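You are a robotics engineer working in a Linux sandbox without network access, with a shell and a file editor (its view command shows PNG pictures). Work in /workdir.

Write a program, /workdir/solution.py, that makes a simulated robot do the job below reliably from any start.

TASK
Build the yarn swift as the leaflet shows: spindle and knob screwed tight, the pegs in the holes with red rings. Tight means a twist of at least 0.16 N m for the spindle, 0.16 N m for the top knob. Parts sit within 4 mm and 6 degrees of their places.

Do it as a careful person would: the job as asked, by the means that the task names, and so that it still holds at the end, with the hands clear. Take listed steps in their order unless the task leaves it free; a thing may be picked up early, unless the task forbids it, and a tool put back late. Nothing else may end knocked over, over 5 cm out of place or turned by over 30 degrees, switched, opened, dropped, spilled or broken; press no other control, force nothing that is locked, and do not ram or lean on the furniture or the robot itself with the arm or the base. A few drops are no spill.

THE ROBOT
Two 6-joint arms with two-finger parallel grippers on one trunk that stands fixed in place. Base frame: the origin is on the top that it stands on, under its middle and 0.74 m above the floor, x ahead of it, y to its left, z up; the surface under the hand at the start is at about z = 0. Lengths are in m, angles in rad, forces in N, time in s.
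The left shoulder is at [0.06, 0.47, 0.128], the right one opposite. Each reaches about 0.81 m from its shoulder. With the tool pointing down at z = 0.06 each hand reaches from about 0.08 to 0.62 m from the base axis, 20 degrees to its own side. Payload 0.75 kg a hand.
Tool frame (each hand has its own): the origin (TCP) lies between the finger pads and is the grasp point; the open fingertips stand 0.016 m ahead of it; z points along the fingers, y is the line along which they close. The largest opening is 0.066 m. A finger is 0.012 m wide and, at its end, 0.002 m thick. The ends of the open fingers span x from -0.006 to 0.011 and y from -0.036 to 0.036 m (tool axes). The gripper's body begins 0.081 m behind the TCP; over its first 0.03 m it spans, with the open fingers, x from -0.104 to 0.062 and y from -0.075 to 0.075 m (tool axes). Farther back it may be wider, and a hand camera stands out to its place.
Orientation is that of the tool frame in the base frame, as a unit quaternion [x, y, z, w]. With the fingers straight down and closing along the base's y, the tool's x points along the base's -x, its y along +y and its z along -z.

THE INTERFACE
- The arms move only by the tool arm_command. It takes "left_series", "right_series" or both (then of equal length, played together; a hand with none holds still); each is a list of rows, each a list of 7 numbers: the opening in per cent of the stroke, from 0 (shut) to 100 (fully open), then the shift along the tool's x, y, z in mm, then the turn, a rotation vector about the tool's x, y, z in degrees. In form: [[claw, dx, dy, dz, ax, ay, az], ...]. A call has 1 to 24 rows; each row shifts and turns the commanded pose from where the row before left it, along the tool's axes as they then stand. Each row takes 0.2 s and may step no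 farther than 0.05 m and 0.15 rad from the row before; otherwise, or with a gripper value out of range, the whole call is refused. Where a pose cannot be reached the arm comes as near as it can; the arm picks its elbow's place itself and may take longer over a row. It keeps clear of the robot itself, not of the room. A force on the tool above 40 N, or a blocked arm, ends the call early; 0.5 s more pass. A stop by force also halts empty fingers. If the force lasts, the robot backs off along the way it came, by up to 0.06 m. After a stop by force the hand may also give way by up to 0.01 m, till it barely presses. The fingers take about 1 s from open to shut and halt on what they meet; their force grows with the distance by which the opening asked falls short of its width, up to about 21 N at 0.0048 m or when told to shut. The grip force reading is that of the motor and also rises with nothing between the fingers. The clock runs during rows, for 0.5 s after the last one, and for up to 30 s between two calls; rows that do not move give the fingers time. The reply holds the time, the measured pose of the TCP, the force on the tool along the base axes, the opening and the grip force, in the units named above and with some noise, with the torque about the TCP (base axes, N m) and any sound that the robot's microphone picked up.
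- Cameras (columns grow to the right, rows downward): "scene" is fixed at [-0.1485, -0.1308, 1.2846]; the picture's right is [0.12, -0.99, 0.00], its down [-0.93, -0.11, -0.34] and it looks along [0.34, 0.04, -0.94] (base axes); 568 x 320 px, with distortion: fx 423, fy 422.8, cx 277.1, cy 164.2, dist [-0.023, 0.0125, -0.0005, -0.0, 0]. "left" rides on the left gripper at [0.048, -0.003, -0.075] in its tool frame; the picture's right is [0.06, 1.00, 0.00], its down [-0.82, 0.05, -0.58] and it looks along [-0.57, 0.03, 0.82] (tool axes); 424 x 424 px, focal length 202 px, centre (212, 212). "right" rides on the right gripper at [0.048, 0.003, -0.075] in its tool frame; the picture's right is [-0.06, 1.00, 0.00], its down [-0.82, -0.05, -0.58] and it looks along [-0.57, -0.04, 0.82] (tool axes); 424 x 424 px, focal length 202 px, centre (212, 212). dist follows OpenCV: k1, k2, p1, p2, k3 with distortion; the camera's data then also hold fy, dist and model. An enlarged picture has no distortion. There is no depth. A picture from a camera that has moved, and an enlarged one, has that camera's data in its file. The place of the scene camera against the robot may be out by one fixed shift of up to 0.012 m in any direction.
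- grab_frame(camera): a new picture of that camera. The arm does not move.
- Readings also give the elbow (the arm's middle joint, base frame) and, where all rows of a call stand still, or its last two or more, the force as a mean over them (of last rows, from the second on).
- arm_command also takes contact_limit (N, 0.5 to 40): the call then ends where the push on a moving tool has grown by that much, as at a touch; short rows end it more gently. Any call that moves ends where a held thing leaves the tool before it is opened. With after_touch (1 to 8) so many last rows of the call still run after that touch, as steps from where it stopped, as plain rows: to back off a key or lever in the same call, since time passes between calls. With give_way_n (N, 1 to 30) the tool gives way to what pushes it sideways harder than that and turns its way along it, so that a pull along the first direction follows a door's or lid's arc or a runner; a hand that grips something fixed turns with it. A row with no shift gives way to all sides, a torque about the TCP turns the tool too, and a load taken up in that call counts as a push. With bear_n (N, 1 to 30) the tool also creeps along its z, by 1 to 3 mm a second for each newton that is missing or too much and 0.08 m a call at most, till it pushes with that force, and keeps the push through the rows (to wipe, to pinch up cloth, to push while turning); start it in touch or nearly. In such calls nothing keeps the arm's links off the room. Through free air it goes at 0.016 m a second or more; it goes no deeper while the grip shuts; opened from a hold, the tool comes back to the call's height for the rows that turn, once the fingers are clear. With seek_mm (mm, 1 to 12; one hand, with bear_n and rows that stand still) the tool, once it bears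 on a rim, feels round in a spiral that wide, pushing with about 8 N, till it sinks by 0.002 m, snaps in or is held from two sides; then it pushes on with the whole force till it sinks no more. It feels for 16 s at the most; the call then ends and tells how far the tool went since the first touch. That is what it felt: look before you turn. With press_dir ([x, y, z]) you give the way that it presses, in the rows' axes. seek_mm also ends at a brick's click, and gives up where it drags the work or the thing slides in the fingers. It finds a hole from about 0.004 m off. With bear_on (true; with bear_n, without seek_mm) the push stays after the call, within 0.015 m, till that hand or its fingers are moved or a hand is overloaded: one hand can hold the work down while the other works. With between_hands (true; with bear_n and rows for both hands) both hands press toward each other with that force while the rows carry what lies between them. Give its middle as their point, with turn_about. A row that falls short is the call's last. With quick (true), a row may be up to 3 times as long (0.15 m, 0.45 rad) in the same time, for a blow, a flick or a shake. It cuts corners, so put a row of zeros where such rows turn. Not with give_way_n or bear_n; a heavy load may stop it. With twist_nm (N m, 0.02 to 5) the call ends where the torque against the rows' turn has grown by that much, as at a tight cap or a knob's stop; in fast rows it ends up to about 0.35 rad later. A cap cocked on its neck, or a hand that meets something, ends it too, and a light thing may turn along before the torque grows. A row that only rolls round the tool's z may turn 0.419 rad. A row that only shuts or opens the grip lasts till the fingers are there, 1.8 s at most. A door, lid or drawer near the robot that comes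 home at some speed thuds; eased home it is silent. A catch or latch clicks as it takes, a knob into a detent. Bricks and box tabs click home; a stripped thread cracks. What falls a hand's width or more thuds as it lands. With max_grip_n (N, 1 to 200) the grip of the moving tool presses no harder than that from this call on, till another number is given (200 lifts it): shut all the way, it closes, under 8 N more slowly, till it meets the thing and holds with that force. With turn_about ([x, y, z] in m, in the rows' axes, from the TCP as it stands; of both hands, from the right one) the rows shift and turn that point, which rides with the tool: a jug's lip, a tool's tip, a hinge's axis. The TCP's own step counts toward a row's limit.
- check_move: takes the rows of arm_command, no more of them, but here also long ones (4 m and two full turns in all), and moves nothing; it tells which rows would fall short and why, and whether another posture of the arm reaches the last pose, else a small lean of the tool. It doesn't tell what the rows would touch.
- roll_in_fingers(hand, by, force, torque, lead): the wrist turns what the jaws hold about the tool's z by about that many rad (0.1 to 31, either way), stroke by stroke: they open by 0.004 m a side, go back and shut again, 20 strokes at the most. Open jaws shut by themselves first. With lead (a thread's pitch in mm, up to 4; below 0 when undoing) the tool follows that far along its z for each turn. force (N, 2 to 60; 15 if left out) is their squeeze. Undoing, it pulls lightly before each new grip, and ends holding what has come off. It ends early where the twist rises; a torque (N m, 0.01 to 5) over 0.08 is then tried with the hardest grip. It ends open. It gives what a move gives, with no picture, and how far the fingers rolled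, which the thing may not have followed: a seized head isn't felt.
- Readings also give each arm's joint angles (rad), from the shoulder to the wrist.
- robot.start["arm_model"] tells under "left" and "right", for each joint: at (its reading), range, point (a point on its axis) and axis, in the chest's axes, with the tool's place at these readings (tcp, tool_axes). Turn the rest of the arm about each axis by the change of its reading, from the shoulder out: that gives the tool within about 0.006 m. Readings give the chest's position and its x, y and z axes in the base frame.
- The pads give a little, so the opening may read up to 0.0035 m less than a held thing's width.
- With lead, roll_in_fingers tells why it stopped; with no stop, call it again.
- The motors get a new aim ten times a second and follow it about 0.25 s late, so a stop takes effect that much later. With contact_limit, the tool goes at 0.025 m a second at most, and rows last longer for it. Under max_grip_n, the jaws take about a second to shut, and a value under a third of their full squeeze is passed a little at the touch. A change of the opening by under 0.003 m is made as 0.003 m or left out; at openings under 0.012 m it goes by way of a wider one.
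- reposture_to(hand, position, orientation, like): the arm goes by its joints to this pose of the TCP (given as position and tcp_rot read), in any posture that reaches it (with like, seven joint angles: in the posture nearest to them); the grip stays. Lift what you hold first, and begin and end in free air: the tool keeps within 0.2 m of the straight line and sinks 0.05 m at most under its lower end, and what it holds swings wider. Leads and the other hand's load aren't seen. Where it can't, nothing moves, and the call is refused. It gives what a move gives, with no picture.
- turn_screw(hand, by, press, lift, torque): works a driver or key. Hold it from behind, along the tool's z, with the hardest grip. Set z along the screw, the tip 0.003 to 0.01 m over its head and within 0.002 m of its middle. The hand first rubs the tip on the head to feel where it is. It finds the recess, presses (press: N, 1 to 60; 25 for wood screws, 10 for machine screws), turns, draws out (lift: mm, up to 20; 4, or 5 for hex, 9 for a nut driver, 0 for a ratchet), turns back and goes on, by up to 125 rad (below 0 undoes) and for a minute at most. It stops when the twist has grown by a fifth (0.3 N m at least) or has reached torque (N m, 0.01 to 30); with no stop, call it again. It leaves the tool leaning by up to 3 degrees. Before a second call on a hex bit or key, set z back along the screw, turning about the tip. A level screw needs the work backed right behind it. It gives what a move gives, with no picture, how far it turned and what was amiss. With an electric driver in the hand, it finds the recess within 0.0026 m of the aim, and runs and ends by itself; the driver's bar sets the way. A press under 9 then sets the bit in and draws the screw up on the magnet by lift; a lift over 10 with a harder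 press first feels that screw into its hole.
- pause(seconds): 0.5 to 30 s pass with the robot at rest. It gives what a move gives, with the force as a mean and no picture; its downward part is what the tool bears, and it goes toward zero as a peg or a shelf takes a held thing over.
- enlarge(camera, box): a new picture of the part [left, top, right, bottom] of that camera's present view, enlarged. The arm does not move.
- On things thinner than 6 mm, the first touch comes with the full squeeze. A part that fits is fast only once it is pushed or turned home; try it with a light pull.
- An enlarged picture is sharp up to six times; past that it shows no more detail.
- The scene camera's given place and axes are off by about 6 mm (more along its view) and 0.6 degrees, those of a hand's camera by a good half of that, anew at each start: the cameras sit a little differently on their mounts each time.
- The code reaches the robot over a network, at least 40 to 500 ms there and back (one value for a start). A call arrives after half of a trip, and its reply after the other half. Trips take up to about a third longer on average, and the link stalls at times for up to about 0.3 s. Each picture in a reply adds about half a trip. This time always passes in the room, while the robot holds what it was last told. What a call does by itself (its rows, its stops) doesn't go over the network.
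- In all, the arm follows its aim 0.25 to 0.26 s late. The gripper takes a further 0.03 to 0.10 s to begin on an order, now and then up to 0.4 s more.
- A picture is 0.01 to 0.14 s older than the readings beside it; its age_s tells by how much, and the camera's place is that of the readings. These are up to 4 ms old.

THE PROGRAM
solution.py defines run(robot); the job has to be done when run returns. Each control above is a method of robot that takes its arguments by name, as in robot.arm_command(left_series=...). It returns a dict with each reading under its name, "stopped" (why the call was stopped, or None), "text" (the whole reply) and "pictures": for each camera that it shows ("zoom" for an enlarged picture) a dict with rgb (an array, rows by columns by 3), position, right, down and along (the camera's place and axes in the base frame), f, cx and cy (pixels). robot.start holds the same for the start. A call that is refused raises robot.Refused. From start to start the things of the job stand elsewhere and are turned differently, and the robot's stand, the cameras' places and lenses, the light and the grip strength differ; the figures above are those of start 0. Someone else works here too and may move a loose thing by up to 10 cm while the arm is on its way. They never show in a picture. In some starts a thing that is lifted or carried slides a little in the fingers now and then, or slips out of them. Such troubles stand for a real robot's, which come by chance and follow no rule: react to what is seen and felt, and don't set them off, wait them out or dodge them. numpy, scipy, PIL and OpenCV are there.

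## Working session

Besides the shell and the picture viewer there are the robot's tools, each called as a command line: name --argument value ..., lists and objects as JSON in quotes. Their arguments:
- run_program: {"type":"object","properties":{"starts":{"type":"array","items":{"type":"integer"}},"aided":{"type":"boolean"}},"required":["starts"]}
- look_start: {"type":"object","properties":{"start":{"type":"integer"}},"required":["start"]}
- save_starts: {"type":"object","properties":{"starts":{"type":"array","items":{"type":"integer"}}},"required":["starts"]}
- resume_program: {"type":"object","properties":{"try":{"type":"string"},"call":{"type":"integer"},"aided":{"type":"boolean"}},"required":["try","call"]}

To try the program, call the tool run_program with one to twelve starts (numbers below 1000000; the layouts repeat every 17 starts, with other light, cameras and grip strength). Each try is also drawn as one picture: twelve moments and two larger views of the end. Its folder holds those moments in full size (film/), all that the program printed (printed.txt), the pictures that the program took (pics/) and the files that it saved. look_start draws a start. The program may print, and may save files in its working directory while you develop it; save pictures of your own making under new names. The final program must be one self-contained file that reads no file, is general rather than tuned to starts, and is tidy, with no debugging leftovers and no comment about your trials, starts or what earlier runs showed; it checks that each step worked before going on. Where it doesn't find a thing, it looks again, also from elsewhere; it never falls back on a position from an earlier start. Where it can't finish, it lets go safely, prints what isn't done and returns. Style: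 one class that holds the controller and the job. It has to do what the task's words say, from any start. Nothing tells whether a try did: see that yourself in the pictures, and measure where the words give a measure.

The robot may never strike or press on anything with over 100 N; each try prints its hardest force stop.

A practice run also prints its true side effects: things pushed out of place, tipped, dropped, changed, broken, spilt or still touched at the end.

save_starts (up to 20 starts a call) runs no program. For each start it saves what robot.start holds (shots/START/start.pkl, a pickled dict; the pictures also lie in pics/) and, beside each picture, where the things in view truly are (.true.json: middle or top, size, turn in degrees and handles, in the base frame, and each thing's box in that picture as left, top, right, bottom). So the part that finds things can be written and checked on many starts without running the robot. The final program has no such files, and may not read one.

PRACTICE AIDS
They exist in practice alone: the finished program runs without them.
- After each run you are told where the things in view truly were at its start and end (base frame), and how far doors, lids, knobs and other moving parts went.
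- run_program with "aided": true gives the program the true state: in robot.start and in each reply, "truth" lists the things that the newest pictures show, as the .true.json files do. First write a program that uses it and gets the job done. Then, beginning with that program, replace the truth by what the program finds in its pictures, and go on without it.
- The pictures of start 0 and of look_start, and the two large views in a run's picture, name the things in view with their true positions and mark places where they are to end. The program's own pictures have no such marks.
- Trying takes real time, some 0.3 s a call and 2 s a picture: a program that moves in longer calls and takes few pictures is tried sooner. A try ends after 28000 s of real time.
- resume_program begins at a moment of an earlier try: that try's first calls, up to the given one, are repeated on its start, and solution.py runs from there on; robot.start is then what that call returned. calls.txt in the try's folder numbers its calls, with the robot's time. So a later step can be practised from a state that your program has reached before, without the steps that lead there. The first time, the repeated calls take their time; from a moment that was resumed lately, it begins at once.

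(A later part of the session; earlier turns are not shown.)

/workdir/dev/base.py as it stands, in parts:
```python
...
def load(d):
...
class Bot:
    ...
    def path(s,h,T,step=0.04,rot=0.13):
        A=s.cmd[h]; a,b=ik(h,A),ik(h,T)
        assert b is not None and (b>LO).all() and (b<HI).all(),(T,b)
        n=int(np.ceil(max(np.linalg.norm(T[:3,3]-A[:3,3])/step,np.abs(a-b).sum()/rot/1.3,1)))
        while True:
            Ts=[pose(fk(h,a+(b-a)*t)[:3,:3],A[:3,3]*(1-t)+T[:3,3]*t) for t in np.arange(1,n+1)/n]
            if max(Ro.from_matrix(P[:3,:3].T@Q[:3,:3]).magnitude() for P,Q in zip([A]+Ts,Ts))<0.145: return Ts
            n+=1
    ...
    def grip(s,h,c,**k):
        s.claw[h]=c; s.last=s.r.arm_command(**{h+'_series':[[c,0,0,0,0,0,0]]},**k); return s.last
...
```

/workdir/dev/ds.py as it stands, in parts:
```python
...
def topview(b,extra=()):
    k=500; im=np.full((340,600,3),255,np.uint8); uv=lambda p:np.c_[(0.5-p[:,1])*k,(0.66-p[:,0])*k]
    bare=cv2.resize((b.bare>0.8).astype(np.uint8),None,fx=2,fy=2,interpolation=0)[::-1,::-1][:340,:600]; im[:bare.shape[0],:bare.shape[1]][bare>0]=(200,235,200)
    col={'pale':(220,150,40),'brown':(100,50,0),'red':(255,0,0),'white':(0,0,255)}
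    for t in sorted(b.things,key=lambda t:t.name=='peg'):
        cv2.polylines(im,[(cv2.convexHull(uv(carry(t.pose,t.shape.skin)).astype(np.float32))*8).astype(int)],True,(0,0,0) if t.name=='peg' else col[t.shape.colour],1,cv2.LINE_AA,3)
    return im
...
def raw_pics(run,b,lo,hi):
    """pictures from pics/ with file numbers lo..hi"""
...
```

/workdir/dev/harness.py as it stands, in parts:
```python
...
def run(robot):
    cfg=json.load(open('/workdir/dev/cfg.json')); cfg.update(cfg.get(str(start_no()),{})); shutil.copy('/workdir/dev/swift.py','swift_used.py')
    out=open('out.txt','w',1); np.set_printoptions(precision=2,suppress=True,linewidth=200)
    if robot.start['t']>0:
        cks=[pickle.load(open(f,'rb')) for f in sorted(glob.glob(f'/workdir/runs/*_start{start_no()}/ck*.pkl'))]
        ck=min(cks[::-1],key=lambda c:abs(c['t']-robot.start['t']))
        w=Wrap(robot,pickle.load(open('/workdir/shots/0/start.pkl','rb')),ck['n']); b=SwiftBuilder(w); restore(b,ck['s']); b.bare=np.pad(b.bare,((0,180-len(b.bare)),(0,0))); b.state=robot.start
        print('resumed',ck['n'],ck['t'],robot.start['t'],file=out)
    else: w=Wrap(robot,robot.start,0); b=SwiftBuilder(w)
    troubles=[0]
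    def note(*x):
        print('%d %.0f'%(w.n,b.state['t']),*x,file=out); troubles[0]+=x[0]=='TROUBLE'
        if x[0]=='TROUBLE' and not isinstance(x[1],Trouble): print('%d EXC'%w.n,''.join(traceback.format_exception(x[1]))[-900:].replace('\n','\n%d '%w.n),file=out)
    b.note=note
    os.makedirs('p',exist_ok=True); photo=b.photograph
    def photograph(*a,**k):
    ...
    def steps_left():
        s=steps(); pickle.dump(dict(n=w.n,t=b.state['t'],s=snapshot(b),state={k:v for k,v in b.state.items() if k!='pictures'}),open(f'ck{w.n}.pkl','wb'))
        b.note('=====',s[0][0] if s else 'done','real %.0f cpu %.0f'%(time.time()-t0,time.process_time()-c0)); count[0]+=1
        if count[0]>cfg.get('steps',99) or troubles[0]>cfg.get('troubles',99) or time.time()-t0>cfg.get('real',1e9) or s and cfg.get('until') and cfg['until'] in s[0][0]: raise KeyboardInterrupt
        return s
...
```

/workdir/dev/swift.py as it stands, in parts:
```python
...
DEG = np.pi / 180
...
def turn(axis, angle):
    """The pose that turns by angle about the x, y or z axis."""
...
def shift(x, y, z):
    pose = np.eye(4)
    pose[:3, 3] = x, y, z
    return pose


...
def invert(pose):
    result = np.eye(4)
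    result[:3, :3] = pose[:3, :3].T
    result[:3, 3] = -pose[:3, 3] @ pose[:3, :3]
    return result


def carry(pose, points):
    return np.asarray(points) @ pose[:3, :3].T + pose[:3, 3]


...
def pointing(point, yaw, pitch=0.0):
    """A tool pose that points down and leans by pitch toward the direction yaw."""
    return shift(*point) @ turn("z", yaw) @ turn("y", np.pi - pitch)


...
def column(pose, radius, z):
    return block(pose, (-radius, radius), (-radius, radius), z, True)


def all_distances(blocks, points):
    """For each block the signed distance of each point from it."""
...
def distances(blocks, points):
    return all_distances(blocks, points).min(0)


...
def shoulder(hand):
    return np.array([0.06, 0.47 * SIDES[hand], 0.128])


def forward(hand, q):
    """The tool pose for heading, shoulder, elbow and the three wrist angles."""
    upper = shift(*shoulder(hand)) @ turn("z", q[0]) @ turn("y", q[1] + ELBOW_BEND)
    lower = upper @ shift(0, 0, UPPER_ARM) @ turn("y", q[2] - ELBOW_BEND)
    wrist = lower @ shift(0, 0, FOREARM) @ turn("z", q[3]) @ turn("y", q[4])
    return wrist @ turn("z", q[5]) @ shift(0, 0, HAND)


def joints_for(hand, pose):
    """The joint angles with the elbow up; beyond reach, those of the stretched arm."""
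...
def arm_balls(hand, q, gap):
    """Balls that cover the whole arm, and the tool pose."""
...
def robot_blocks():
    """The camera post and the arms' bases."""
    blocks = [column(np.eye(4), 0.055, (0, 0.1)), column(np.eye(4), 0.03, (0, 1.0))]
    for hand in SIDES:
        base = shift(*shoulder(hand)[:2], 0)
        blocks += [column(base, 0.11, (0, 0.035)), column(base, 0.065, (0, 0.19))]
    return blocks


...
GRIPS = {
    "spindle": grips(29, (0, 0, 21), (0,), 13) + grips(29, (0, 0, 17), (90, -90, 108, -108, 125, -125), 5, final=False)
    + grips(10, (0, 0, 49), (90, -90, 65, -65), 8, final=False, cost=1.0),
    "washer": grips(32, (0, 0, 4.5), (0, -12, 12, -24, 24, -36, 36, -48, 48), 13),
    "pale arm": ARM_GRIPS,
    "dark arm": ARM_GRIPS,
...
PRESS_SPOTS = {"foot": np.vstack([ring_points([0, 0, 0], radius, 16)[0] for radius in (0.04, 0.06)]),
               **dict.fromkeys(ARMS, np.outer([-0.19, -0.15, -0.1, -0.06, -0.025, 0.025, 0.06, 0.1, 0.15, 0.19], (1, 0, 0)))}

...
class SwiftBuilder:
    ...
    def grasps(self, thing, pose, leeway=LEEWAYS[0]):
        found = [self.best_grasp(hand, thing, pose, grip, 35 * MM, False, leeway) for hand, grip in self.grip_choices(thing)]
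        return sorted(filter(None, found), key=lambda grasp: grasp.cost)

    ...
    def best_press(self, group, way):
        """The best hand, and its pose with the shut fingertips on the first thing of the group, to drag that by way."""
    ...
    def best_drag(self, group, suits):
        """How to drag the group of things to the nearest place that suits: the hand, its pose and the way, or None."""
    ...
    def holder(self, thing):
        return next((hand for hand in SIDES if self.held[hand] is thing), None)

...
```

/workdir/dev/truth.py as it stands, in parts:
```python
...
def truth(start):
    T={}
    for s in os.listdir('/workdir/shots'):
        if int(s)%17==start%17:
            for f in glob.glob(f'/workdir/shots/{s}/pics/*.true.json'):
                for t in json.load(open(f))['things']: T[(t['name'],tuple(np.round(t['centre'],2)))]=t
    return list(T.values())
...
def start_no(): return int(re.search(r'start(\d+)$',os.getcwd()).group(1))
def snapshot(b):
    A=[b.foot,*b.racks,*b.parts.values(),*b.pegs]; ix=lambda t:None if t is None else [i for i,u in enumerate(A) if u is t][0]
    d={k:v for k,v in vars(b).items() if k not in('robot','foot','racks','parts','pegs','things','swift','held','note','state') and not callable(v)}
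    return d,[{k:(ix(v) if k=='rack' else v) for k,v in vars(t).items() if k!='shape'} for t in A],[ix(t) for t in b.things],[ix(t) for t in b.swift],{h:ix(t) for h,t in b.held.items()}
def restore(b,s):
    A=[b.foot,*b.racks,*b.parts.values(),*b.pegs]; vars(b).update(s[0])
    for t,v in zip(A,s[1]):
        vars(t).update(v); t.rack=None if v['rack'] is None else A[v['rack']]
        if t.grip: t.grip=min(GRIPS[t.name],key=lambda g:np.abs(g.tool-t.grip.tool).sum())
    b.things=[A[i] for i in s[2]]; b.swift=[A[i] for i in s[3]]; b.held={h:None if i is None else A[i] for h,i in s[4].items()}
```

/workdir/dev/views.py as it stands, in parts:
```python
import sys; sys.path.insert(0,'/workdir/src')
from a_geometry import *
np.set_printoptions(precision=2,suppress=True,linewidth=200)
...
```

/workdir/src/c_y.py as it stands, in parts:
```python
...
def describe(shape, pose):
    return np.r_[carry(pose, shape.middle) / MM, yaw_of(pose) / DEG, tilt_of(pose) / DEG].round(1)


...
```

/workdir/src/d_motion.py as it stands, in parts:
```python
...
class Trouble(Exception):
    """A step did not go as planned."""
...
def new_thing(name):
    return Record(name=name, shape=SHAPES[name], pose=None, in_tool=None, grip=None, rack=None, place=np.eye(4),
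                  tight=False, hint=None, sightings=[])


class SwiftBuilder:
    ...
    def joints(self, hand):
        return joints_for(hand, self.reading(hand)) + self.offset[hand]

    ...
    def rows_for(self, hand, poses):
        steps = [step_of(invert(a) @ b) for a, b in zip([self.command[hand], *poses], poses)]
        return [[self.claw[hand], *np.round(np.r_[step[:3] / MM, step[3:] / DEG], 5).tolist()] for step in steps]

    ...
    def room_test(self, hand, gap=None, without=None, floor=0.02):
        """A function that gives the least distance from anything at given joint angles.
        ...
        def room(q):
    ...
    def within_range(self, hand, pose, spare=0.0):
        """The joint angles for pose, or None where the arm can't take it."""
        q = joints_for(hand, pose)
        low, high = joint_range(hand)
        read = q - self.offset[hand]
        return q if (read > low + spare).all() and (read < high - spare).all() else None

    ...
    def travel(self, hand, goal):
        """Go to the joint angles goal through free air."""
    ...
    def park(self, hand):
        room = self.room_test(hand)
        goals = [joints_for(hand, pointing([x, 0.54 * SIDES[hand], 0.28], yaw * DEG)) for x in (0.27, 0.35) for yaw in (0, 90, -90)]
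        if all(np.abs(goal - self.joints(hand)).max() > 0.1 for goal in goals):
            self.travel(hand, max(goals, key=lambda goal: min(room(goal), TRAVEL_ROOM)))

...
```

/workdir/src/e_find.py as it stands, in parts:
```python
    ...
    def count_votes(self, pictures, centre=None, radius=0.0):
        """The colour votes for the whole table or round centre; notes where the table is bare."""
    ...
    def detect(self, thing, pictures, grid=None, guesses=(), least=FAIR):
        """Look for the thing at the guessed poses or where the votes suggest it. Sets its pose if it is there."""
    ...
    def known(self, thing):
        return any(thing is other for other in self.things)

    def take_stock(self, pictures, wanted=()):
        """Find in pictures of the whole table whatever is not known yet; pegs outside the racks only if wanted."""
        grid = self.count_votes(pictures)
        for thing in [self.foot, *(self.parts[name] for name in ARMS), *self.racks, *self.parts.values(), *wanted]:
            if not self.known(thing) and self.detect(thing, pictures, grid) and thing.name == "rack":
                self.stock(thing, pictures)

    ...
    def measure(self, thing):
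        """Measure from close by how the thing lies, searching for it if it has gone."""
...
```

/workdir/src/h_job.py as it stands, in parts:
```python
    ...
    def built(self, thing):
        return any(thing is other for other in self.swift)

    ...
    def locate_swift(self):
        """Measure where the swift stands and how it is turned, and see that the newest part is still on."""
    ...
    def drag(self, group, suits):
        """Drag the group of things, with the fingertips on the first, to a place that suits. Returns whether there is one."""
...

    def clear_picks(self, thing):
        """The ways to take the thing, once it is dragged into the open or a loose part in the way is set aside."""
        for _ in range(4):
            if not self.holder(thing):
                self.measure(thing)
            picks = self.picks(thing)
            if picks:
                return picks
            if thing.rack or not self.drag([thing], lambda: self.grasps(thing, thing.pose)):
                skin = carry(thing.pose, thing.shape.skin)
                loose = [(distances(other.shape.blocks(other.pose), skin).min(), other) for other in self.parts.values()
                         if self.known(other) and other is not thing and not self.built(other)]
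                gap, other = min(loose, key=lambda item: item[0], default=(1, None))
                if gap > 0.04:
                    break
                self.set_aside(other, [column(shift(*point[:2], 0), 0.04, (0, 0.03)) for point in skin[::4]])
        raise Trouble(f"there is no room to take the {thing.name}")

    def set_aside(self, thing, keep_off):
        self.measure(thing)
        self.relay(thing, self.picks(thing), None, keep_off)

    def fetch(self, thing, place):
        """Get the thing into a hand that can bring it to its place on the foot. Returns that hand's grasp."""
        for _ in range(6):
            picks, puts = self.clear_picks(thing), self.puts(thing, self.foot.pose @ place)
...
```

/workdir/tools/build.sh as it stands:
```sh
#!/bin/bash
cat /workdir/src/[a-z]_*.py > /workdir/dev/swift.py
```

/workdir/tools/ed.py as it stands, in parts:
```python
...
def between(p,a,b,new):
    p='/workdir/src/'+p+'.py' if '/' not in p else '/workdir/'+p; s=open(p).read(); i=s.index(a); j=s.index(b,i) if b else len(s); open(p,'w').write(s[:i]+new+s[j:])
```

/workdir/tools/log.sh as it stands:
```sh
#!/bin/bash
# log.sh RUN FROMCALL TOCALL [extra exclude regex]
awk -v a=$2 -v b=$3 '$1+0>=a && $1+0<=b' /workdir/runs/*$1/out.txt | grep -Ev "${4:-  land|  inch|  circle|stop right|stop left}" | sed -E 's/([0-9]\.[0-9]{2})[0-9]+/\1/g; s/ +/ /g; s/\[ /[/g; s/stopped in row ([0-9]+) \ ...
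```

```bash
cd /workdir; cat > /tmp/e.py <<'EOF'
from tools.ed import *
sub('dev/truth.py',"'note','state')","'note','state','first_survey')")
sub('dev/truth.py',"        if t.grip: t.grip=min(GRIPS[t.name],key=lambda g:np.abs(g.tool-t.grip.tool).sum())","        if t.grip: t.grip=next((g for g in GRIPS[t.name] if np.abs(g.tool-t.grip.tool).sum()<0.01),t.grip)")
sub('dev/harness.py',"        s=steps(); pickle","""        if b.first_survey and not os.path.exists('first.pkl'): pickle.dump([{**vars(p),'tone':0,'rgb':cv2.imencode('.png',p.rgb)[1]} for p in b.first_survey],open('first.pkl','wb'))
        s=steps(); pickle""")
sub('dev/harness.py',"        print('resumed'","""        for f in sorted(glob.glob(f'/workdir/runs/*_start{start_no()}/first.pkl'))[-1:]:
            b.first_survey=[Record(**d) for d in pickle.load(open(f,'rb'))]
            for p in b.first_survey: p.rgb=cv2.imdecode(p.rgb,1); p.tone=np.log(cv2.GaussianBlur(p.rgb.astype(np.float32),(0,0),0.7)+25)
        print('resumed'""")
EOF
PYTHONPATH=. python3 /tmp/e.py; cat > /tmp/a3.py <<'EOF'
from dev.ds import *
import time
b=ck('034_start94',62); P=raw_pics('034_start94',b,1,90); b.first_survey=P
b.note=print; b.things=[]; b.swift=[]
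for p in b.pegs: p.rack=None
t0=time.time(); b.take_stock(P); print(time.time()-t0)
b.swift=[b.foot]
for t in (b.pegs[3],b.parts['knob'],b.parts['washer'],b.parts['spindle']):
    t.sightings.append(carry(t.pose,t.shape.middle))
    u=new_thing(t.name); u.sightings=t.sightings
    t0=time.time(); b.detect(u,P,b.count_votes(P)); print(time.time()-t0)
EOF
tools/py /tmp/a3.py; N=$(grep "no room" runs/034_start81/out.txt | head -1 | cut -d' ' -f1); tools/log.sh 034_start81 $((N-40)) $((N+15)); ls runs/034_start81/ck* | tr '\n' ' '
```

```text
detect foot 0.74 [ 173.4 -121.4   16.5   -5.1    1.1]
detect pale arm 0.65 [ 311.7 -166.2   20.2   89.9    0.9]
detect dark arm 0.66 [ 375.5 -166.6   18.1   90.     1.1]
detect rack 0.74 [207.5 159.7  11.4  94.4   1.5]
detect peg 0.74 [211.4 109.9  60.2  94.7   0.5]
detect peg 0.66 [203.5 209.4  60.3  89.8   0.5]
detect rack 0.77 [ 170.9 -344.2   10.4  109.5    1.5]
detect peg 0.64 [ 188.1 -390.2   59.5  109.4    0.8]
detect peg 0.73 [ 153.5 -296.6   58.7  109.4    0.7]
detect spindle 0.58 [253.7 220.   13.6 171.   90.4]
detect knob 0.64 [ 299.8 -413.6    9.7   -8.7    2.8]
detect washer 0.69 [110.  229.6   3.7  -0.    1.7]
9.05927324295044
detect peg 0.3 [222.3 116.6  54.6 -60.2  19.7]
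31.703437089920044
detect knob 0.3 [ 299.8 -414.7   28.1   -3.7    2.8]
11.22134017944336
detect washer 0.2 [ 455.3 -191.8   14.    99.4   87. ]
13.761351585388184
detect spindle 0.17 [ 470.6 -200.2   49.5  123.4   87.6]
12.577536821365356
799 1678 in hand peg 0.66 [-0.7 0.1 -2.1 -0.9 -2.28 0.01]
803 1681 in hand peg 0.69 [-0.46 0.07 -2.48 -0.85 -2.09 0.01]
803 1681 sight 0.79 [0.16 0.18 -1.11] [0.11 -0.24 -0.01]
809 1693 peg 0.71 0.64 [0.5 -0.72 -2.07] [0.47 0.09 13.64]
811 1699 peg 0.73 0.67 [1.62 -1. 0.49] [-0.04 -0.79 9.23]
813 1701 peg 0.73 0.64 [1.9 -0.74 -1.26] [0.53 -0.04 0.01]
816 1706 ===== setting a peg in the dark arm real 2523 cpu 290
823 1715 swift 0.61 [-0.1 -0.95 -0.76 -0.51]
827 1724 detect peg 0.0 False
827 1724 search peg
835 1740 detect peg 0.58 [176.7 -465.8 12.5 -12.8 86.9]
839 1751 detect peg 0.61 [176.2 -467.5 12.8 76.6 88.2]
839 1751 TROUBLE there is no room to take the peg
839 1751 ===== setting a peg in the dark arm real 2600 cpu 305
845 1765 swift 0.57 [0.59 -0.02 0.28 0.11]
850 1777 detect peg 0.0 False
850 1777 search peg
runs/034_start81/ck0.pkl runs/034_start81/ck153.pkl runs/034_start81/ck237.pkl runs/034_start81/ck281.pkl runs/034_start81/ck316.pkl runs/034_start81/ck379.pkl runs/034_start81/ck405.pkl runs/034_start81/ck460.pkl runs/034_start81/ck477.pkl runs/034_start81/ck497.pkl runs/034_start81/ck515.pkl runs/034_start81/ck542.pkl runs/034_start81/ck592.pkl runs/034_start81/ck62.pkl runs/034_start81/ck686.pkl runs/034_start81/ck717.pkl runs/034_start81/ck742.pkl runs/034_start81/ck776.pkl runs/034_start81/ck816.pkl runs/034_start81/ck839.pkl runs/034_start81/ck84.pkl runs/034_start81/ck904.pkl runs/034_start81/ck915.pkl runs/034_start81/ck925.pkl runs/034_start81/ck935.pkl runs/034_start81/ck945.pkl runs/034_start81/ck955.pkl 
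```

```bash
cd /workdir; grep "=====\|TROUBLE\|DROP\|EXC\|detect peg\|search\|detect rack" runs/034_start81/out.txt | awk '$1>=592' | sed -E 's/ +/ /g' | cut -c1-110 | head -50; cat > /tmp/a3.py <<'EOF'
from dev.ds import *
b=ck('034_start81',839); b.note=print
from PIL import Image
Image.fromarray(cv2.resize(topview(b),None,fx=1.6,fy=1.6)).save('view/a.png')
for p in b.pegs: print(describe(p.shape,p.pose),b.built(p),b.known(p),p.rack is not None)
for r in b.racks: print(describe(r.shape,r.pose))
EOF
tools/py /tmp/a3.py
```

```text
592 1283 ===== tightening the knob real 1883 cpu 252
686 1463 ===== setting a peg in the pale arm real 2189 cpu 256
705 1498 detect peg 0.63 [ 265.1 -516.5 61.1 72.3 0.9]
715 1516 DROP peg [ 234.1 -450.3 148.3 3.8 0.1]
717 1518 TROUBLE the peg slipped out of the right hand
717 1518 ===== setting a peg in the pale arm real 2259 cpu 264
728 1542 detect peg 0.52 [285.8 -61.9 61.5 59.1 0.1]
740 1565 DROP peg [ 301. -134.2 167.2 61.8 0.5]
742 1568 TROUBLE the peg slipped out of the right hand
742 1568 ===== setting a peg in the pale arm real 2323 cpu 274
753 1586 detect peg 0.62 [ 289. -420.8 62.3 76.3 0.2]
776 1625 ===== setting a peg in the pale arm real 2402 cpu 282
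788 1652 detect peg 0.57 [309.7 34.5 61.1 72.2 0.1]
816 1706 ===== setting a peg in the dark arm real 2523 cpu 290
827 1724 detect peg 0.0 False
827 1724 search peg
835 1740 detect peg 0.58 [ 176.7 -465.8 12.5 -12.8 86.9]
839 1751 detect peg 0.61 [ 176.2 -467.5 12.8 76.6 88.2]
839 1751 TROUBLE there is no room to take the peg
839 1751 ===== setting a peg in the dark arm real 2600 cpu 305
850 1777 detect peg 0.0 False
850 1777 search peg
859 1796 detect peg 0.63 [319.7 -92.8 9.3 149.3 86.6]
864 1809 detect peg 0.59 [ 319.4 -92.9 10. -121. 88.3]
904 1892 ===== setting a peg in the dark arm real 2789 cpu 321
915 1913 detect peg 0.62 [ 175.9 -467.5 12.4 76.3 87.8]
915 1913 TROUBLE there is no room to take the peg
915 1913 ===== setting a peg in the dark arm real 2827 cpu 332
925 1944 detect peg 0.63 [ 175.5 -466.7 11.2 76.1 88.5]
925 1944 TROUBLE there is no room to take the peg
925 1944 ===== setting a peg in the dark arm real 2878 cpu 348
935 1975 detect peg 0.6 [ 176.5 -467.6 13.5 76.6 88.3]
935 1975 TROUBLE there is no room to take the peg
935 1975 ===== setting a peg in the dark arm real 2929 cpu 361
945 2006 detect peg 0.62 [ 176.1 -467.8 12.9 76.4 87.5]
945 2006 TROUBLE there is no room to take the peg
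945 2006 ===== setting a peg in the dark arm real 2979 cpu 375
955 2036 detect peg 0.6 [ 176.3 -468. 13.1 76.5 87.2]
955 2036 TROUBLE there is no room to take the peg
955 2036 ===== setting a peg in the dark arm real 3026 cpu 389
[ 176.3 -467.5   12.9   76.    88.3] False True False
[ 192.6 -421.2  119.4   61.2    0.1] True True False
[ 300.  -135.4   61.    62.2    0. ] False True False
[ 337.  -158.3  119.2   61.2    0.1] True True False
[ 275.5 -468.3   12.4   76.2    0.9]
[298.1 -13.3  12.4  76.2   0.5]
```

View /workdir/view/a.png

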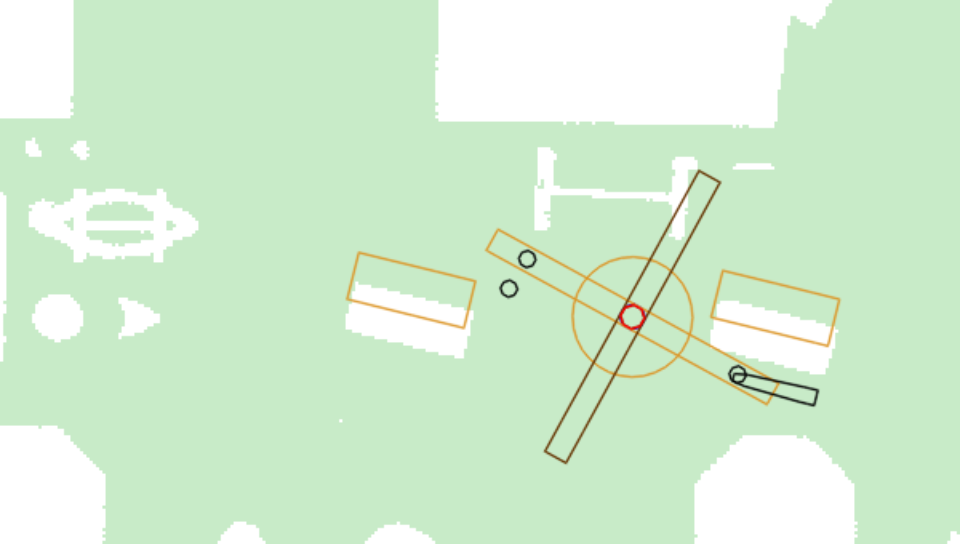

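```bash
cd /workdir; cat > /tmp/a3.py <<'EOF'
from dev.ds import *
import time
b=ck('034_start81',955); b.note=print; t=b.pegs[0]
print(len(b.swift))
sw=b.swift; allthings=b.things
for name,out in (('no swift',sw),('no rack',b.racks),('none',sw+b.racks)):
    b.things=[u for u in allthings if not any(u is v for v in out)]
    print(name,[[fmt(g) for g in b.grasps(t,t.pose,L)] for L in LEEWAYS], b.best_drag([t],lambda:b.grasps(t,t.pose)) is not None)
b.things=allthings
t0=time.time(); p=b.best_drag(b.swift,lambda:b.grasps(t,t.pose,LEEWAYS[1])); print(p and (p[0],p[2]),time.time()-t0)
PRESS_SPOTS['peg']=np.outer([-0.025,0,0.025,0.044],UP)
t0=time.time(); p=b.best_drag([t],lambda:b.grasps(t,t.pose)); print(p and (p[0],p[2]),time.time()-t0)
for way in ([0,-0.04,0],[-.01,-0.04,0],[0.02,0,0]): print(b.best_press([t],np.array(way)) is not None)
print(distances(robot_blocks(),carry(t.pose,t.shape.skin)).min())
EOF
tools/py /tmp/a3.py
```

```text
9
no swift [[], [], [], [], []] False
no rack [[], [], [], [], []] False
none [[], [], [], [], []] False
None 9.575924634933472
None 7.986482620239258
False
False
False
-0.00688334867508468
```

```bash
cd /workdir; cat > /tmp/a3.py <<'EOF'
from dev.ds import *
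b=ck('034_start81',955); t=b.pegs[0]
for name,things in (('all',b.things),('none',[t])):
  b.things=things; room=b.room_test('right',0,t,-0.01); out=[]
  for z in (-0.04,0,0.044):
    spot=carry(t.pose,t.shape.middle+z*UP)+0.008*UP
    for yaw,pitch,roll in itertools.product(range(0,360,30),(0,20,35,50),(0,-20,20,-35,35)):
        tool=pointing(spot,yaw*DEG,pitch*DEG)@turn('x',roll*DEG)@shift(*-FINGERTIP); q=b.within_range('right',tool,0.01)
        if q is not None: out.append((round(room(q)/MM,1),z,yaw,pitch,roll))
  print(name,len(out),sorted(out)[::-1][:8], [o for o in sorted(out)[::-1] if o[4]==0][:3])
EOF
tools/py /tmp/a3.py; grep -h "would meet" runs/03[14]_*/replies.txt | cut -c1-330 | head -8; grep -c "would meet" runs/03[14]_*/replies.txt
```

```text
all 365 [(np.float64(3.3), 0, 90, 50, -20), (np.float64(3.2), 0, 120, 50, -20), (np.float64(2.7), 0, 90, 35, -35), (np.float64(2.6), 0, 150, 50, -20), (np.float64(2.2), 0, 90, 50, -35), (np.float64(2.1), 0, 210, 35, 35), (np.float64(1.8), 0, 120, 50, 0), (np.float64(1.4), 0.044, 240, 35, 35)] [(np.float64(1.8), 0, 120, 50, 0), (np.float64(-0.4), 0, 120, 35, 0), (np.float64(-1.6), 0.044, 120, 35, 0)]
none 365 [(np.float64(19.9), -0.04, 120, 50, -35), (np.float64(19.7), -0.04, 270, 50, 35), (np.float64(19.6), -0.04, 120, 35, -35), (np.float64(19.4), -0.04, 120, 20, -35), (np.float64(19.3), -0.04, 300, 50, 35), (np.float64(19.3), -0.04, 270, 35, 35), (np.float64(19.3), -0.04, 120, 50, -20), (np.float64(19.2), -0.04, 300, 35, 35)] [(np.float64(18.0), -0.04, 150, 50, 0), (np.float64(16.0), -0.04, 150, 35, 0), (np.float64(13.8), -0.04, 270, 35, 0)]
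391 arm_command 881.8 ('right', [0.191, -0.5686, 0.0527], [0.0, -1.7, 1.3], [-0.03, 0.0, 0.02], 0.0447) ["right hand out of reach, approached as far as the arm can: row 1 (row 1: the arm would meet the robot's body; short by 0.006 m and 0.0 rad)"]
409 arm_command 921.5 ('right', [0.1903, -0.5716, 0.0527], [0.2, -1.6, 1.6], [0.03, 0.06, 0.06], 0.0447) ["right hand out of reach, approached as far as the arm can: row 1 (row 1: the arm would meet the robot's body; short by 0.006 m and 0.0 rad)"]
428 arm_command 966.2 ('right', [0.191, -0.5709, 0.0429], [1.6, 0.4, 1.5], [-0.01, 0.01, -0.02], 0.0447) ["right hand out of reach, approached as far as the arm can: row 3 (row 3: the arm would meet the robot's body; short by 0.006 m and 0.0 rad)"]
379 arm_command 778.9 ('right', [0.1888, -0.5434, 0.0984], [1.8, -1.5, 0.5], [0.02, 0.09, 0.0], 0.0656) ["right hand out of reach, approached as far as the arm can: row 17 (row 17: the arm would meet the robot's body; short by 0.002 m and 0.087 rad)"]
477 arm_command 1055.1 ('right', [0.1903, -0.5692, 0.0512], [0.2, -0.6, 1.6], [0.0, 0.06, 0.03], 0.0448) ["right hand out of reach, approached as far as the arm can: row 1 (row 1: the arm would meet the robot's body; short by 0.006 m and 0.0 rad)"]
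495 arm_command 1093.0 ('right', [0.1917, -0.57, 0.0468], [0.3, -0.7, 1.6], [0.0, 0.06, 0.02], 0.0448) ["right hand out of reach, approached as far as the arm can: row 2 (row 2: the arm would meet the robot's body; short by 0.006 m and 0.0 rad)"]
515 arm_command 1129.8 ('right', [0.1906, -0.5697, 0.0503], [0.1, -0.3, 0.7], [-0.01, 0.03, 0.03], 0.0448) ["right hand out of reach, approached as far as the arm can: row 1 (row 1: the arm would meet the robot's body; short by 0.005 m and 0.0 rad)"]
530 arm_command 1079.4 ('right', [0.1423, -0.3092, 0.0231], [0.0, 0.1, 2.2], [-0.03, 0.04, -0.03], 0.0366) ["right hand out of reach, approached as far as the arm can: row 6 (row 6: the arm would meet the robot's body; short by 0.006 m and 0.0 rad)"]
runs/031_start63/replies.txt:0
runs/031_start64/replies.txt:3
runs/031_start65/replies.txt:0
runs/031_start66/replies.txt:0
runs/031_start67/replies.txt:0
runs/031_start68/replies.txt:0
runs/031_start70/replies.txt:0
runs/031_start72/replies.txt:0
runs/031_start73/replies.txt:1
runs/031_start75/replies.txt:0
runs/031_start76/replies.txt:0
runs/031_start79/replies.txt:0
runs/034_start63/replies.txt:0
runs/034_start75/replies.txt:0
runs/034_start76/replies.txt:0
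runs/034_start79/replies.txt:0
runs/034_start81/replies.txt:3
runs/034_start85/replies.txt:0
runs/034_start86/replies.txt:0
runs/034_start87/replies.txt:0
runs/034_start88/replies.txt:0
runs/034_start89/replies.txt:2
runs/034_start91/replies.txt:0
runs/034_start94/replies.txt:0
```

```bash
cd /workdir; cat > /tmp/a3.py <<'EOF'
from dev.ds import *
for r,ns in (('031_start64',(391,409,428)),('031_start73',(379,)),('034_start81',(477,495,515)),('034_start89',(530,548))):
    cks=sorted(int(f.split('ck')[-1][:-4]) for f in glob.glob(f'runs/{r}/ck*'))
    for n in ns:
        c=min(k for k in cks if k>=n); b=ck(r,c)
        if not b.mishaps: print(r,n,c,'none'); continue
        h,q=b.mishaps[-1]; T=forward(h,q)
        L=[l for l in open(f'runs/{r}/replies.txt') if l.startswith(f'{n} ')][0]; p=np.array(eval(L[L.index("', [")+3:L.index("]")+1]))
        T=forward(h,q-b.offset[h]); T[:3,3]=p; qq=joints_for(h,T); B,_=arm_balls(h,qq,0.045)
        D=all_distances(robot_blocks(),B[:,:3])-B[:,3]; k,i=np.unravel_index(D.argmin(),D.shape)
        print(r,n,'q',qq,'block',k,'ball',carry(invert(T),B[i,:3])/MM,'at',B[i,:3]-shoulder(h)*(1,1,0),round(D.min()/MM,1),'col',round(D[3].min()/MM,1),'plate',round(D[2].min()/MM,1))
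EOF
tools/py /tmp/a3.py
```

```text
031_start64 391 q [-0.71 -0.48  2.65  0.06  0.96  0.82] block 3 ball [ 17. -62. -87.] at [ 0.07 -0.08  0.14] 27.1 col 27.1 plate 28.0
031_start64 409 q [-0.73 -0.5   2.67  0.07  0.93 -2.31] block 3 ball [-21.  62. -87.] at [ 0.06 -0.08  0.14] 21.8 col 21.8 plate 29.9
031_start64 428 q [-0.73 -0.47  2.68  0.07  0.89  2.39] block 3 ball [ -94.   -9. -122.] at [ 0.03 -0.09  0.16] 12.5 col 12.5 plate 29.8
031_start73 379 q [-0.87 -0.38  2.47  0.26  1.4  -2.49] block 3 ball [-21.  62. -87.] at [ 0.07 -0.09  0.19] 31.8 col 31.8 plate 49.5
034_start81 477 q [-0.73 -0.51  2.68  0.08  0.93  0.71] block 3 ball [ 17. -62. -87.] at [ 0.06 -0.09  0.13] 27.3 col 27.3 plate 27.7
034_start81 495 q [-0.72 -0.48  2.67  0.08  0.91 -2.45] block 3 ball [ -94.    9. -122.] at [ 0.1  -0.01  0.17] 20.1 col 20.1 plate 28.1
034_start81 515 q [-0.72 -0.49  2.67  0.07  0.93  2.27] block 3 ball [ -94.   -9. -111.] at [ 0.03 -0.1   0.15] 22.4 col 22.4 plate 31.0
034_start89 530 q [ 1.   -0.4   2.73  0.15  0.69 -2.16] block 2 ball [-14.   34.5 -33. ] at [0.07 0.12 0.05] 21.6 col 25.1 plate 21.6
034_start89 548 q [ 0.99 -0.51  2.69  0.12  0.85 -2.1 ] block 3 ball [-21.  62. -87.] at [0.05 0.08 0.13] 20.6 col 20.6 plate 32.2
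```

```bash
cd /workdir; cat > dev/s_body.py <<'EOF'
rng=np.random.default_rng(1); h='right'; data=[]
b.park('left')
b.travel(h,joints_for(h,pointing([0.3,-0.47,0.22],0)))
while len(data)<420:
    r,a,z=rng.uniform(0.11,0.22),rng.uniform(-0.8,1.1),rng.uniform(0.01,0.13)
    T=pointing(shoulder(h)*(1,1,0)+[r*np.cos(a),r*np.sin(a),z],rng.uniform(-np.pi,np.pi),rng.uniform(0,50)*DEG)@turn('z',rng.uniform(-np.pi,np.pi))
    q=b.within_range(h,T,0.02)
    if q is None: continue
    B,_=arm_balls(h,q,0.066); d=(distances(robot_blocks(),B[:,:3])-B[:,3]).min()
    if not 0<d<0.06: continue
    T1=shift(0.08*np.cos(a),0.08*np.sin(a),0.08)@T; q1=b.within_range(h,T1,0.02)
    if q1 is None: continue
    poses=[forward(h,x) for x in np.linspace(b.joints(h),q1,7)[1:]]+[T]
    try: t=robot.check_move(right_series=b.rows_for(h,poses))['text']
    except robot.Refused as e: t='REFUSED '+str(e)
    data.append((q,d,t))
pickle.dump(data,open('body.pkl','wb'))
EOF
echo '{"script":"/workdir/dev/s_body.py"}' > dev/cfg.json; tools/build.sh
```

```text
(no output)
```

run_program --starts '[0]'

```text
start 0: the program ran to its end; ended at 180 s after 424 calls; force stops 0; side effects: none; picture: runs/035_start0/film.png
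truly, at the start (base frame, m): swift foot middle [0.237, -0.147, 0.017], turned 88.0 degrees; thick washer middle [0.53, 0.14, 0.004], turned -84.0 degrees; pale arm middle [0.417, -0.111, 0.021], turned -86.0 degrees; dark arm middle [0.481, -0.106, 0.021], turned -86.0 degrees; yarn peg middle [0.304, 0.094, 0.061], turned 70.0 degrees; yarn peg middle [0.27, 0.0, 0.061], turned 70.0 degrees; yarn peg middle [0.244, -0.303, 0.061], turned 115.0 degrees; yarn peg middle [0.287, -0.394, 0.061], turned 115.0 degrees; spindle middle [0.253, 0.215, 0.015], turned -112.0 degrees; top knob middle [0.389, -0.392, 0.012], turned -100.0 degrees; spindle rack middle [0.287, 0.047, 0.012], turned -110.0 degrees; arm rest middle [0.449, -0.108, 0.006], turned -86.0 degrees; peg holder middle [0.266, -0.349, 0.012], turned -65.0 degrees; leaflet middle [0.638, -0.136, 0.133], turned -87.0 degrees
truly, at the end (base frame, m): swift foot middle [0.237, -0.147, 0.017], turned 88.0 degrees; thick washer middle [0.53, 0.14, 0.004], turned -84.0 degrees; pale arm middle [0.417, -0.111, 0.021], turned -86.0 degrees; dark arm middle [0.481, -0.106, 0.021], turned -86.0 degrees; yarn peg middle [0.304, 0.094, 0.061], turned 70.0 degrees; yarn peg middle [0.27, 0.0, 0.061], turned 70.0 degrees; yarn peg middle [0.244, -0.303, 0.061], turned 115.0 degrees; yarn peg middle [0.287, -0.394, 0.061], turned 115.0 degrees; spindle middle [0.253, 0.215, 0.015], turned -112.0 degrees; top knob middle [0.389, -0.392, 0.012], turned -100.0 degrees; peg holder middle [0.266, -0.349, 0.012], turned -65.0 degrees; iris middle [0.298, 0.53, 0.006], turned 90.0 degrees; eye white middle [0.298, 0.429, 0.006], turned -90.0 degrees; lid frame middle [0.413, 0.455, 0.015], turned -90.0 degrees; frame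 rest middle [0.413, 0.455, 0.005], turned -90.0 degrees; oval plate middle [0.346, 0.73, 0.026], turned -90.0 degrees
```

```bash
cd /workdir; cat > /tmp/a3.py <<'EOF'
from dev.ds import *
import re,collections
D=pickle.load(open('runs/035_start0/body.pkl','rb'))
print(collections.Counter(re.sub(r'[\d.]+','#',t.split('\n')[0])[:140] for _,_,t in D).most_common(6))
print([t[:400] for _,_,t in D if 'body' in t][:2])
X=[];y=[]
for q,d,t in D:
    rows=re.findall(r'[Rr]ow (\d)',t.split('\n')[0])
    if 'REFUSED' in t or (rows and rows[0]!='7'): continue
    X.append((q,d)); y.append('body' in t)
y=np.array(y); print(len(y),y.sum()); d=np.array([x[1] for x in X])
for lo in range(0,60,5): m=(d>=lo*MM)&(d<(lo+5)*MM); print(lo,m.sum(),y[m].mean().round(2),end=' | ')
pickle.dump((X,y),open('/tmp/body.pkl','wb'))
EOF
tools/py /tmp/a3.py
```

```text
[('every row is in reach', 349), ("right hand would fall short: row # (row #: the arm would meet the robot's body; short by # m and # rad; no clear posture reaches the last po", 71)]
["right hand would fall short: row 7 (row 7: the arm would meet the robot's body; short by 0.01 m and 0.0 rad; no clear posture reaches the last pose from here; it does with the tool turned by [-0.244, -0.052, 0.07] rad about the base axes)", "right hand would fall short: row 7 (row 7: the arm would meet the robot's body; short by 0.004 m and 0.0 rad; no clear posture reaches the last pose from here; it does with the tool turned by [-0.227, 0.122, -0.035] rad about the base axes)"]
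420 71
0 23 0.57 | 5 31 0.45 | 10 28 0.46 | 15 63 0.33 | 20 37 0.14 | 25 37 0.11 | 30 31 0.03 | 35 32 0.0 | 40 37 0.0 | 45 31 0.0 | 50 37 0.0 | 55 33 0.0 | 
```

```bash
cd /workdir; cat > /tmp/a3.py <<'EOF'
from dev.ds import *
X,y=pickle.load(open('/tmp/body.pkl','rb')); T=np.array([forward('right',q) for q,_ in X]); S=shoulder('right')*(1,1,0)
def feat(x0,za,zb,H):
    P=np.stack([T[:,:3,3]+x0*T[:,:3,0]+z*T[:,:3,2] for z in np.linspace(za,zb,8)],1)-S
    return np.sqrt(P[...,0]**2+P[...,1]**2+np.maximum(P[...,2]-H,0)**2).min(1)
res=[]
for x0,za,zb,H in itertools.product((-0.04,-0.02,0,0.02),(0.016,0,-0.02,-0.04,-0.06,-0.08),(-0.04,-0.08,-0.12,-0.16,-0.2),(0,0.03,0.06,0.09,0.13,0.18)):
    if zb>za: continue
    f=feat(x0,za,zb,H); o=np.argsort(f); err=np.cumsum(~y[o])+(y.sum()-np.cumsum(y[o])); k=err.argmin(); res.append((err[k],round(f[o][k],3),x0,za,zb,H,round(f[y].max(),3),(f[~y]<f[y].max()).sum()))
for r in sorted(res)[:6]: print(r)
EOF
tools/py /tmp/a3.py
```

```text
(np.int64(43), np.float64(0.18), 0, -0.08, -0.2, 0.06, np.float64(0.197), np.int64(110))
(np.int64(43), np.float64(0.18), 0, -0.08, -0.16, 0.06, np.float64(0.197), np.int64(109))
(np.int64(43), np.float64(0.18), 0, -0.08, -0.12, 0.06, np.float64(0.197), np.int64(109))
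(np.int64(43), np.float64(0.18), 0, -0.08, -0.08, 0.06, np.float64(0.198), np.int64(115))
(np.int64(44), np.float64(0.179), -0.02, -0.08, -0.16, 0.06, np.float64(0.197), np.int64(99))
(np.int64(44), np.float64(0.179), -0.02, -0.08, -0.12, 0.06, np.float64(0.197), np.int64(99))
```

```bash
cd /workdir; cat > /tmp/a3.py <<'EOF'
from dev.ds import *
X,y=pickle.load(open('/tmp/body.pkl','rb')); T=np.array([forward('right',q) for q,_ in X]); S=shoulder('right')
groups={'box':[(x,yy,z) for x in(-.035,.03) for yy in(-.075,.075) for z in(-.075,-.1)],'motor':[(-.1,0,-.1),(-.1,0,-.13),(-.07,0,-.11)],'cam':[(.05,0,-.08),(.06,0,-.1)],
 'finger':[(x,yy,z) for x in(-.02,.02) for yy in(-.055,.055) for z in(-.03,-.06)],'tip':[(0,.036,.016),(0,-.036,.016)],'wrist':[(0,0,-.15),(0,0,-.2)]}
groups['hull']=groups['box']+groups['motor']+groups['cam']; groups['all']=groups['hull']+groups['finger']+groups['tip']
F={}
E=np.array([S+UPPER_ARM*(turn('z',q[0])@turn('y',q[1]+ELBOW_BEND))[:3,2] for q,_ in X])
for g,pts in groups.items():
    P=np.einsum('nij,kj->nki',T[:,:3,:3],np.array(pts))+T[:,None,:3,3]
    for H in (0,0.03,0.06,0.09,0.13,0.18):
        R=P-S*(1,1,0); F[g,H]=np.sqrt(R[...,0]**2+R[...,1]**2+np.maximum(R[...,2]-H,0)**2).min(1)
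    F[g,'upper']=np.min([np.linalg.norm(P-(S+(E-S)*s)[:,None],axis=2).min(1) for s in np.linspace(0,1,12)],0)
left=np.ones(len(y),bool)
for it in range(3):
    res=[]
    for k,f in F.items():
        ff,yy=f[left],y[left]; o=np.argsort(ff); gain=np.cumsum(np.where(yy[o],1,-1.0)); i=gain.argmax(); res.append((gain[i],k,round(ff[o][i],3),i+1))
    res.sort(key=lambda r:-r[0]); print(res[:4]); left&=F[res[0][1]]>res[0][2]; print('left',y[left].sum())
EOF
tools/py /tmp/a3.py
```

```text
[(np.float64(45.0), ('all', 0.03), np.float64(0.118), np.int64(65)), (np.float64(40.0), ('finger', 0.03), np.float64(0.125), np.int64(56)), (np.float64(40.0), ('finger', 0.06), np.float64(0.114), np.int64(48)), (np.float64(40.0), ('all', 0), np.float64(0.13), np.int64(64))]
left 17
[(np.float64(5.0), ('finger', 0.03), np.float64(0.12), np.int64(5)), (np.float64(5.0), ('finger', 0.06), np.float64(0.113), np.int64(11)), (np.float64(2.0), ('box', 0.06), np.float64(0.106), np.int64(2)), (np.float64(2.0), ('motor', 0), np.float64(0.14), np.int64(2))]
left 12
[(np.float64(2.0), ('motor', 0), np.float64(0.14), np.int64(2)), (np.float64(2.0), ('motor', 0.03), np.float64(0.122), np.int64(2)), (np.float64(1.0), ('motor', 0.06), np.float64(0.107), np.int64(1)), (np.float64(1.0), ('motor', 0.09), np.float64(0.102), np.int64(3))]
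left 10
```

```bash
cd /workdir; cat > /tmp/a3.py <<'EOF'
from dev.ds import *
X,y=pickle.load(open('/tmp/body.pkl','rb')); base=shift(*shoulder('right')[:2],0)
Bs=[arm_balls('right',q,0.066)[0] for q,_ in X]; res=[]
for r1,h1,r2,h2 in itertools.product((0.11,0.115,0.12,0.125,0.13),(0.04,0.06,0.08,0.1),(0.08,0.09,0.1,0.11),(0.1,0.12,0.14,0.16)):
    bl=robot_blocks()+[column(base,r1,(0,h1)),column(base,r2,(0,h2))]
    d=np.array([(distances(bl,B[:,:3])-B[:,3]).min() for B in Bs]); ok=d>3*MM
    res.append((2*(y&ok).sum()+(~y&~ok).sum(),(y&ok).sum(),(~y&~ok).sum(),r1,h1,r2,h2))
for r in sorted(res)[:8]: print([round(float(x),3) for x in r])
EOF
tools/py /tmp/a3.py
```

```text
[30.0, 7.0, 16.0, 0.11, 0.08, 0.08, 0.1]
[31.0, 5.0, 21.0, 0.11, 0.08, 0.09, 0.1]
[33.0, 4.0, 25.0, 0.11, 0.08, 0.1, 0.1]
[34.0, 7.0, 20.0, 0.11, 0.08, 0.08, 0.12]
[37.0, 2.0, 33.0, 0.115, 0.08, 0.08, 0.1]
[38.0, 0.0, 38.0, 0.115, 0.08, 0.09, 0.1]
[38.0, 4.0, 30.0, 0.11, 0.08, 0.09, 0.12]
[40.0, 2.0, 36.0, 0.115, 0.08, 0.08, 0.12]
```

```bash
cd /workdir; cat > /tmp/e.py <<'EOF'
from tools.ed import *
sub('a_geometry','''column(base, 0.11, (0, 0.035)), column(base, 0.065, (0, 0.19))]''','''column(base, radius, (0, height)) for radius, height in ((0.11, 0.08), (0.09, 0.1), (0.065, 0.19))]''')
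between('h_job','    def clear_picks(','    def set_aside(','''    def clear_picks(self, thing):
        """The ways to take the thing, once it is dragged into the open or what is in the way is moved."""
        def in_the_open():
            return self.grasps(thing, thing.pose)

        for _ in range(4):
            if not self.holder(thing):
                self.measure(thing)
            picks = self.picks(thing)
            if picks:
                return picks
            if thing.rack or not self.drag([thing], in_the_open):
                skin = carry(thing.pose, thing.shape.skin)
                loose = [(distances(other.shape.blocks(other.pose), skin).min(), other) for other in self.parts.values()
                         if self.known(other) and other is not thing and not self.built(other)]
                gap, other = min(loose, key=lambda item: item[0], default=(1, None))
                if gap < 0.04:
                    self.set_aside(other, [column(shift(*point[:2], 0), 0.04, (0, 0.03)) for point in skin[::4]])
                elif self.drag(self.swift, in_the_open):
                    self.locate_swift()
                else:
                    break
        raise Trouble(f"there is no room to take the {thing.name}")

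''')
sub('b_shapes','''               **dict.fromkeys(ARMS, np.outer(''','''               "peg": np.outer([0, -0.025, 0.025], UP),
               **dict.fromkeys(ARMS, np.outer(''')
EOF
PYTHONPATH=. python3 /tmp/e.py; for s in 63 86 87 88 89 91; do echo "-- $s"; grep "TROUBLE" runs/034_start$s/out.txt | cut -c1-120; done; cat /tmp/t7.py
```

```text
-- 63
689 1316 TROUBLE the peg and its hole can't be made out
-- 86
508 1043 TROUBLE the peg and its hole can't be made out
607 1280 TROUBLE a peg is not where it was in its rack
-- 87
117 239 TROUBLE the thread of the spindle does not catch
-- 88
-- 89
115 243 TROUBLE the spindle does not find its thread
144 307 TROUBLE the spindle does not find its thread
530 1079 TROUBLE the right fingers met something
549 1114 TROUBLE the right fingers met something
743 1504 TROUBLE the peg and its hole can't be made out
807 1635 TROUBLE a peg is not where it was in its rack
-- 91
403 806 TROUBLE the knob has left its place
from dev.ds import *
import time
for st in map(int,sys.argv[1:]):
    b=builder(st); d=dataset(st); b.swift=[b.foot]; t0=time.time(); line=f'{st} L{st%17}'; TT=true_things(st,d['G'])[0]
    for n,_,pics in d['close']:
        if n in b.parts and b.known(b.parts[n]) and pics:
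            t=b.parts[n]; P=[tone(p) for p in pics]
            for p in P: p.table=b.table[p.hand]
            log=[]; b.note=lambda *w:log.append(w)
            ok=b.detect(t,P,guesses=[how_arm_lies(P,t.shape,other_rests(t),b.blocks_of([t]))] if n in ARMS else other_rests(t),least=CLOSE_UP_GRADES.get(n,.45))
            if ok and n in SCREWS: t.pose=upright_spin(t.shape,right_way_up(P,t,b.blocks_of([t])))
            T=[u for u in TT if u.name==n][0]; line+=f' {n[:2]}{log[-1][2]}'
            if abs(tilt_of(t.pose)/DEG-T.raw['tilt'])>5: line+=f'(tilt {tilt_of(t.pose)/DEG:.0f} vs {T.raw["tilt"]})'
    if not b.can_screw(b.foot.pose,4*MM):
        h,tool,way=b.best_shove(); line+=f' SHOVE {h} {way*1000} tilt {180-tilt_of(tool)/DEG:.0f}'; b.foot.pose=shift(*way-0.012*unit(way))@b.foot.pose
    F=shift(*b.foot.pose[:3,3])
    for n in ('spindle','washer','pale arm','dark arm','knob'):
        t=b.parts[n]; t0=time.time()
        if n=='pale arm': yaw=b.cross_yaw(); F=F@turn('z',yaw); line+=f' | cross {log[-1][1][0]:.1f} {yaw/DEG:.0f} {time.time()-t0:.0f}s'; t0=time.time()
        seat=F@SEATS[n].place; picks=b.picks(t) if b.known(t) else []; puts=b.puts(t,seat); w=b.best_way(t,picks,puts)
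        line+=f' | {n[:4]} '+(f'{fmt(w.pick)}>{fmt(w.put)}' if w else f'NONE {len(picks)},{len(puts)}')
        if picks: line+=f' o{(picks[0].gap-picks[0].grip.width)*1000:.0f}'*int(picks[0].gap-picks[0].grip.width<.015)
        b.carry_along=lambda t,w:None; b.put_down=lambda h,p:None
        try:
            if picks and puts and not w: b.relay(t,picks,puts); line+=f' via {log[-1][2:]}'
            if n=='washer' and st in (19,21):
                for a in (b.parts['dark arm'],b.parts['pale arm']): b.relay(a,b.picks(a),None,[block(a.pose,(-0.23,0.23),(-0.04,0.04),(-0.03,0.03))]); line+=f' aside {log[-1][2:]}'
        except Trouble as e: line+=f' {e}'
        line+=f' {time.time()-t0:.0f}s'*(time.time()-t0>3); t.pose=seat
    print(line,flush=True)
```

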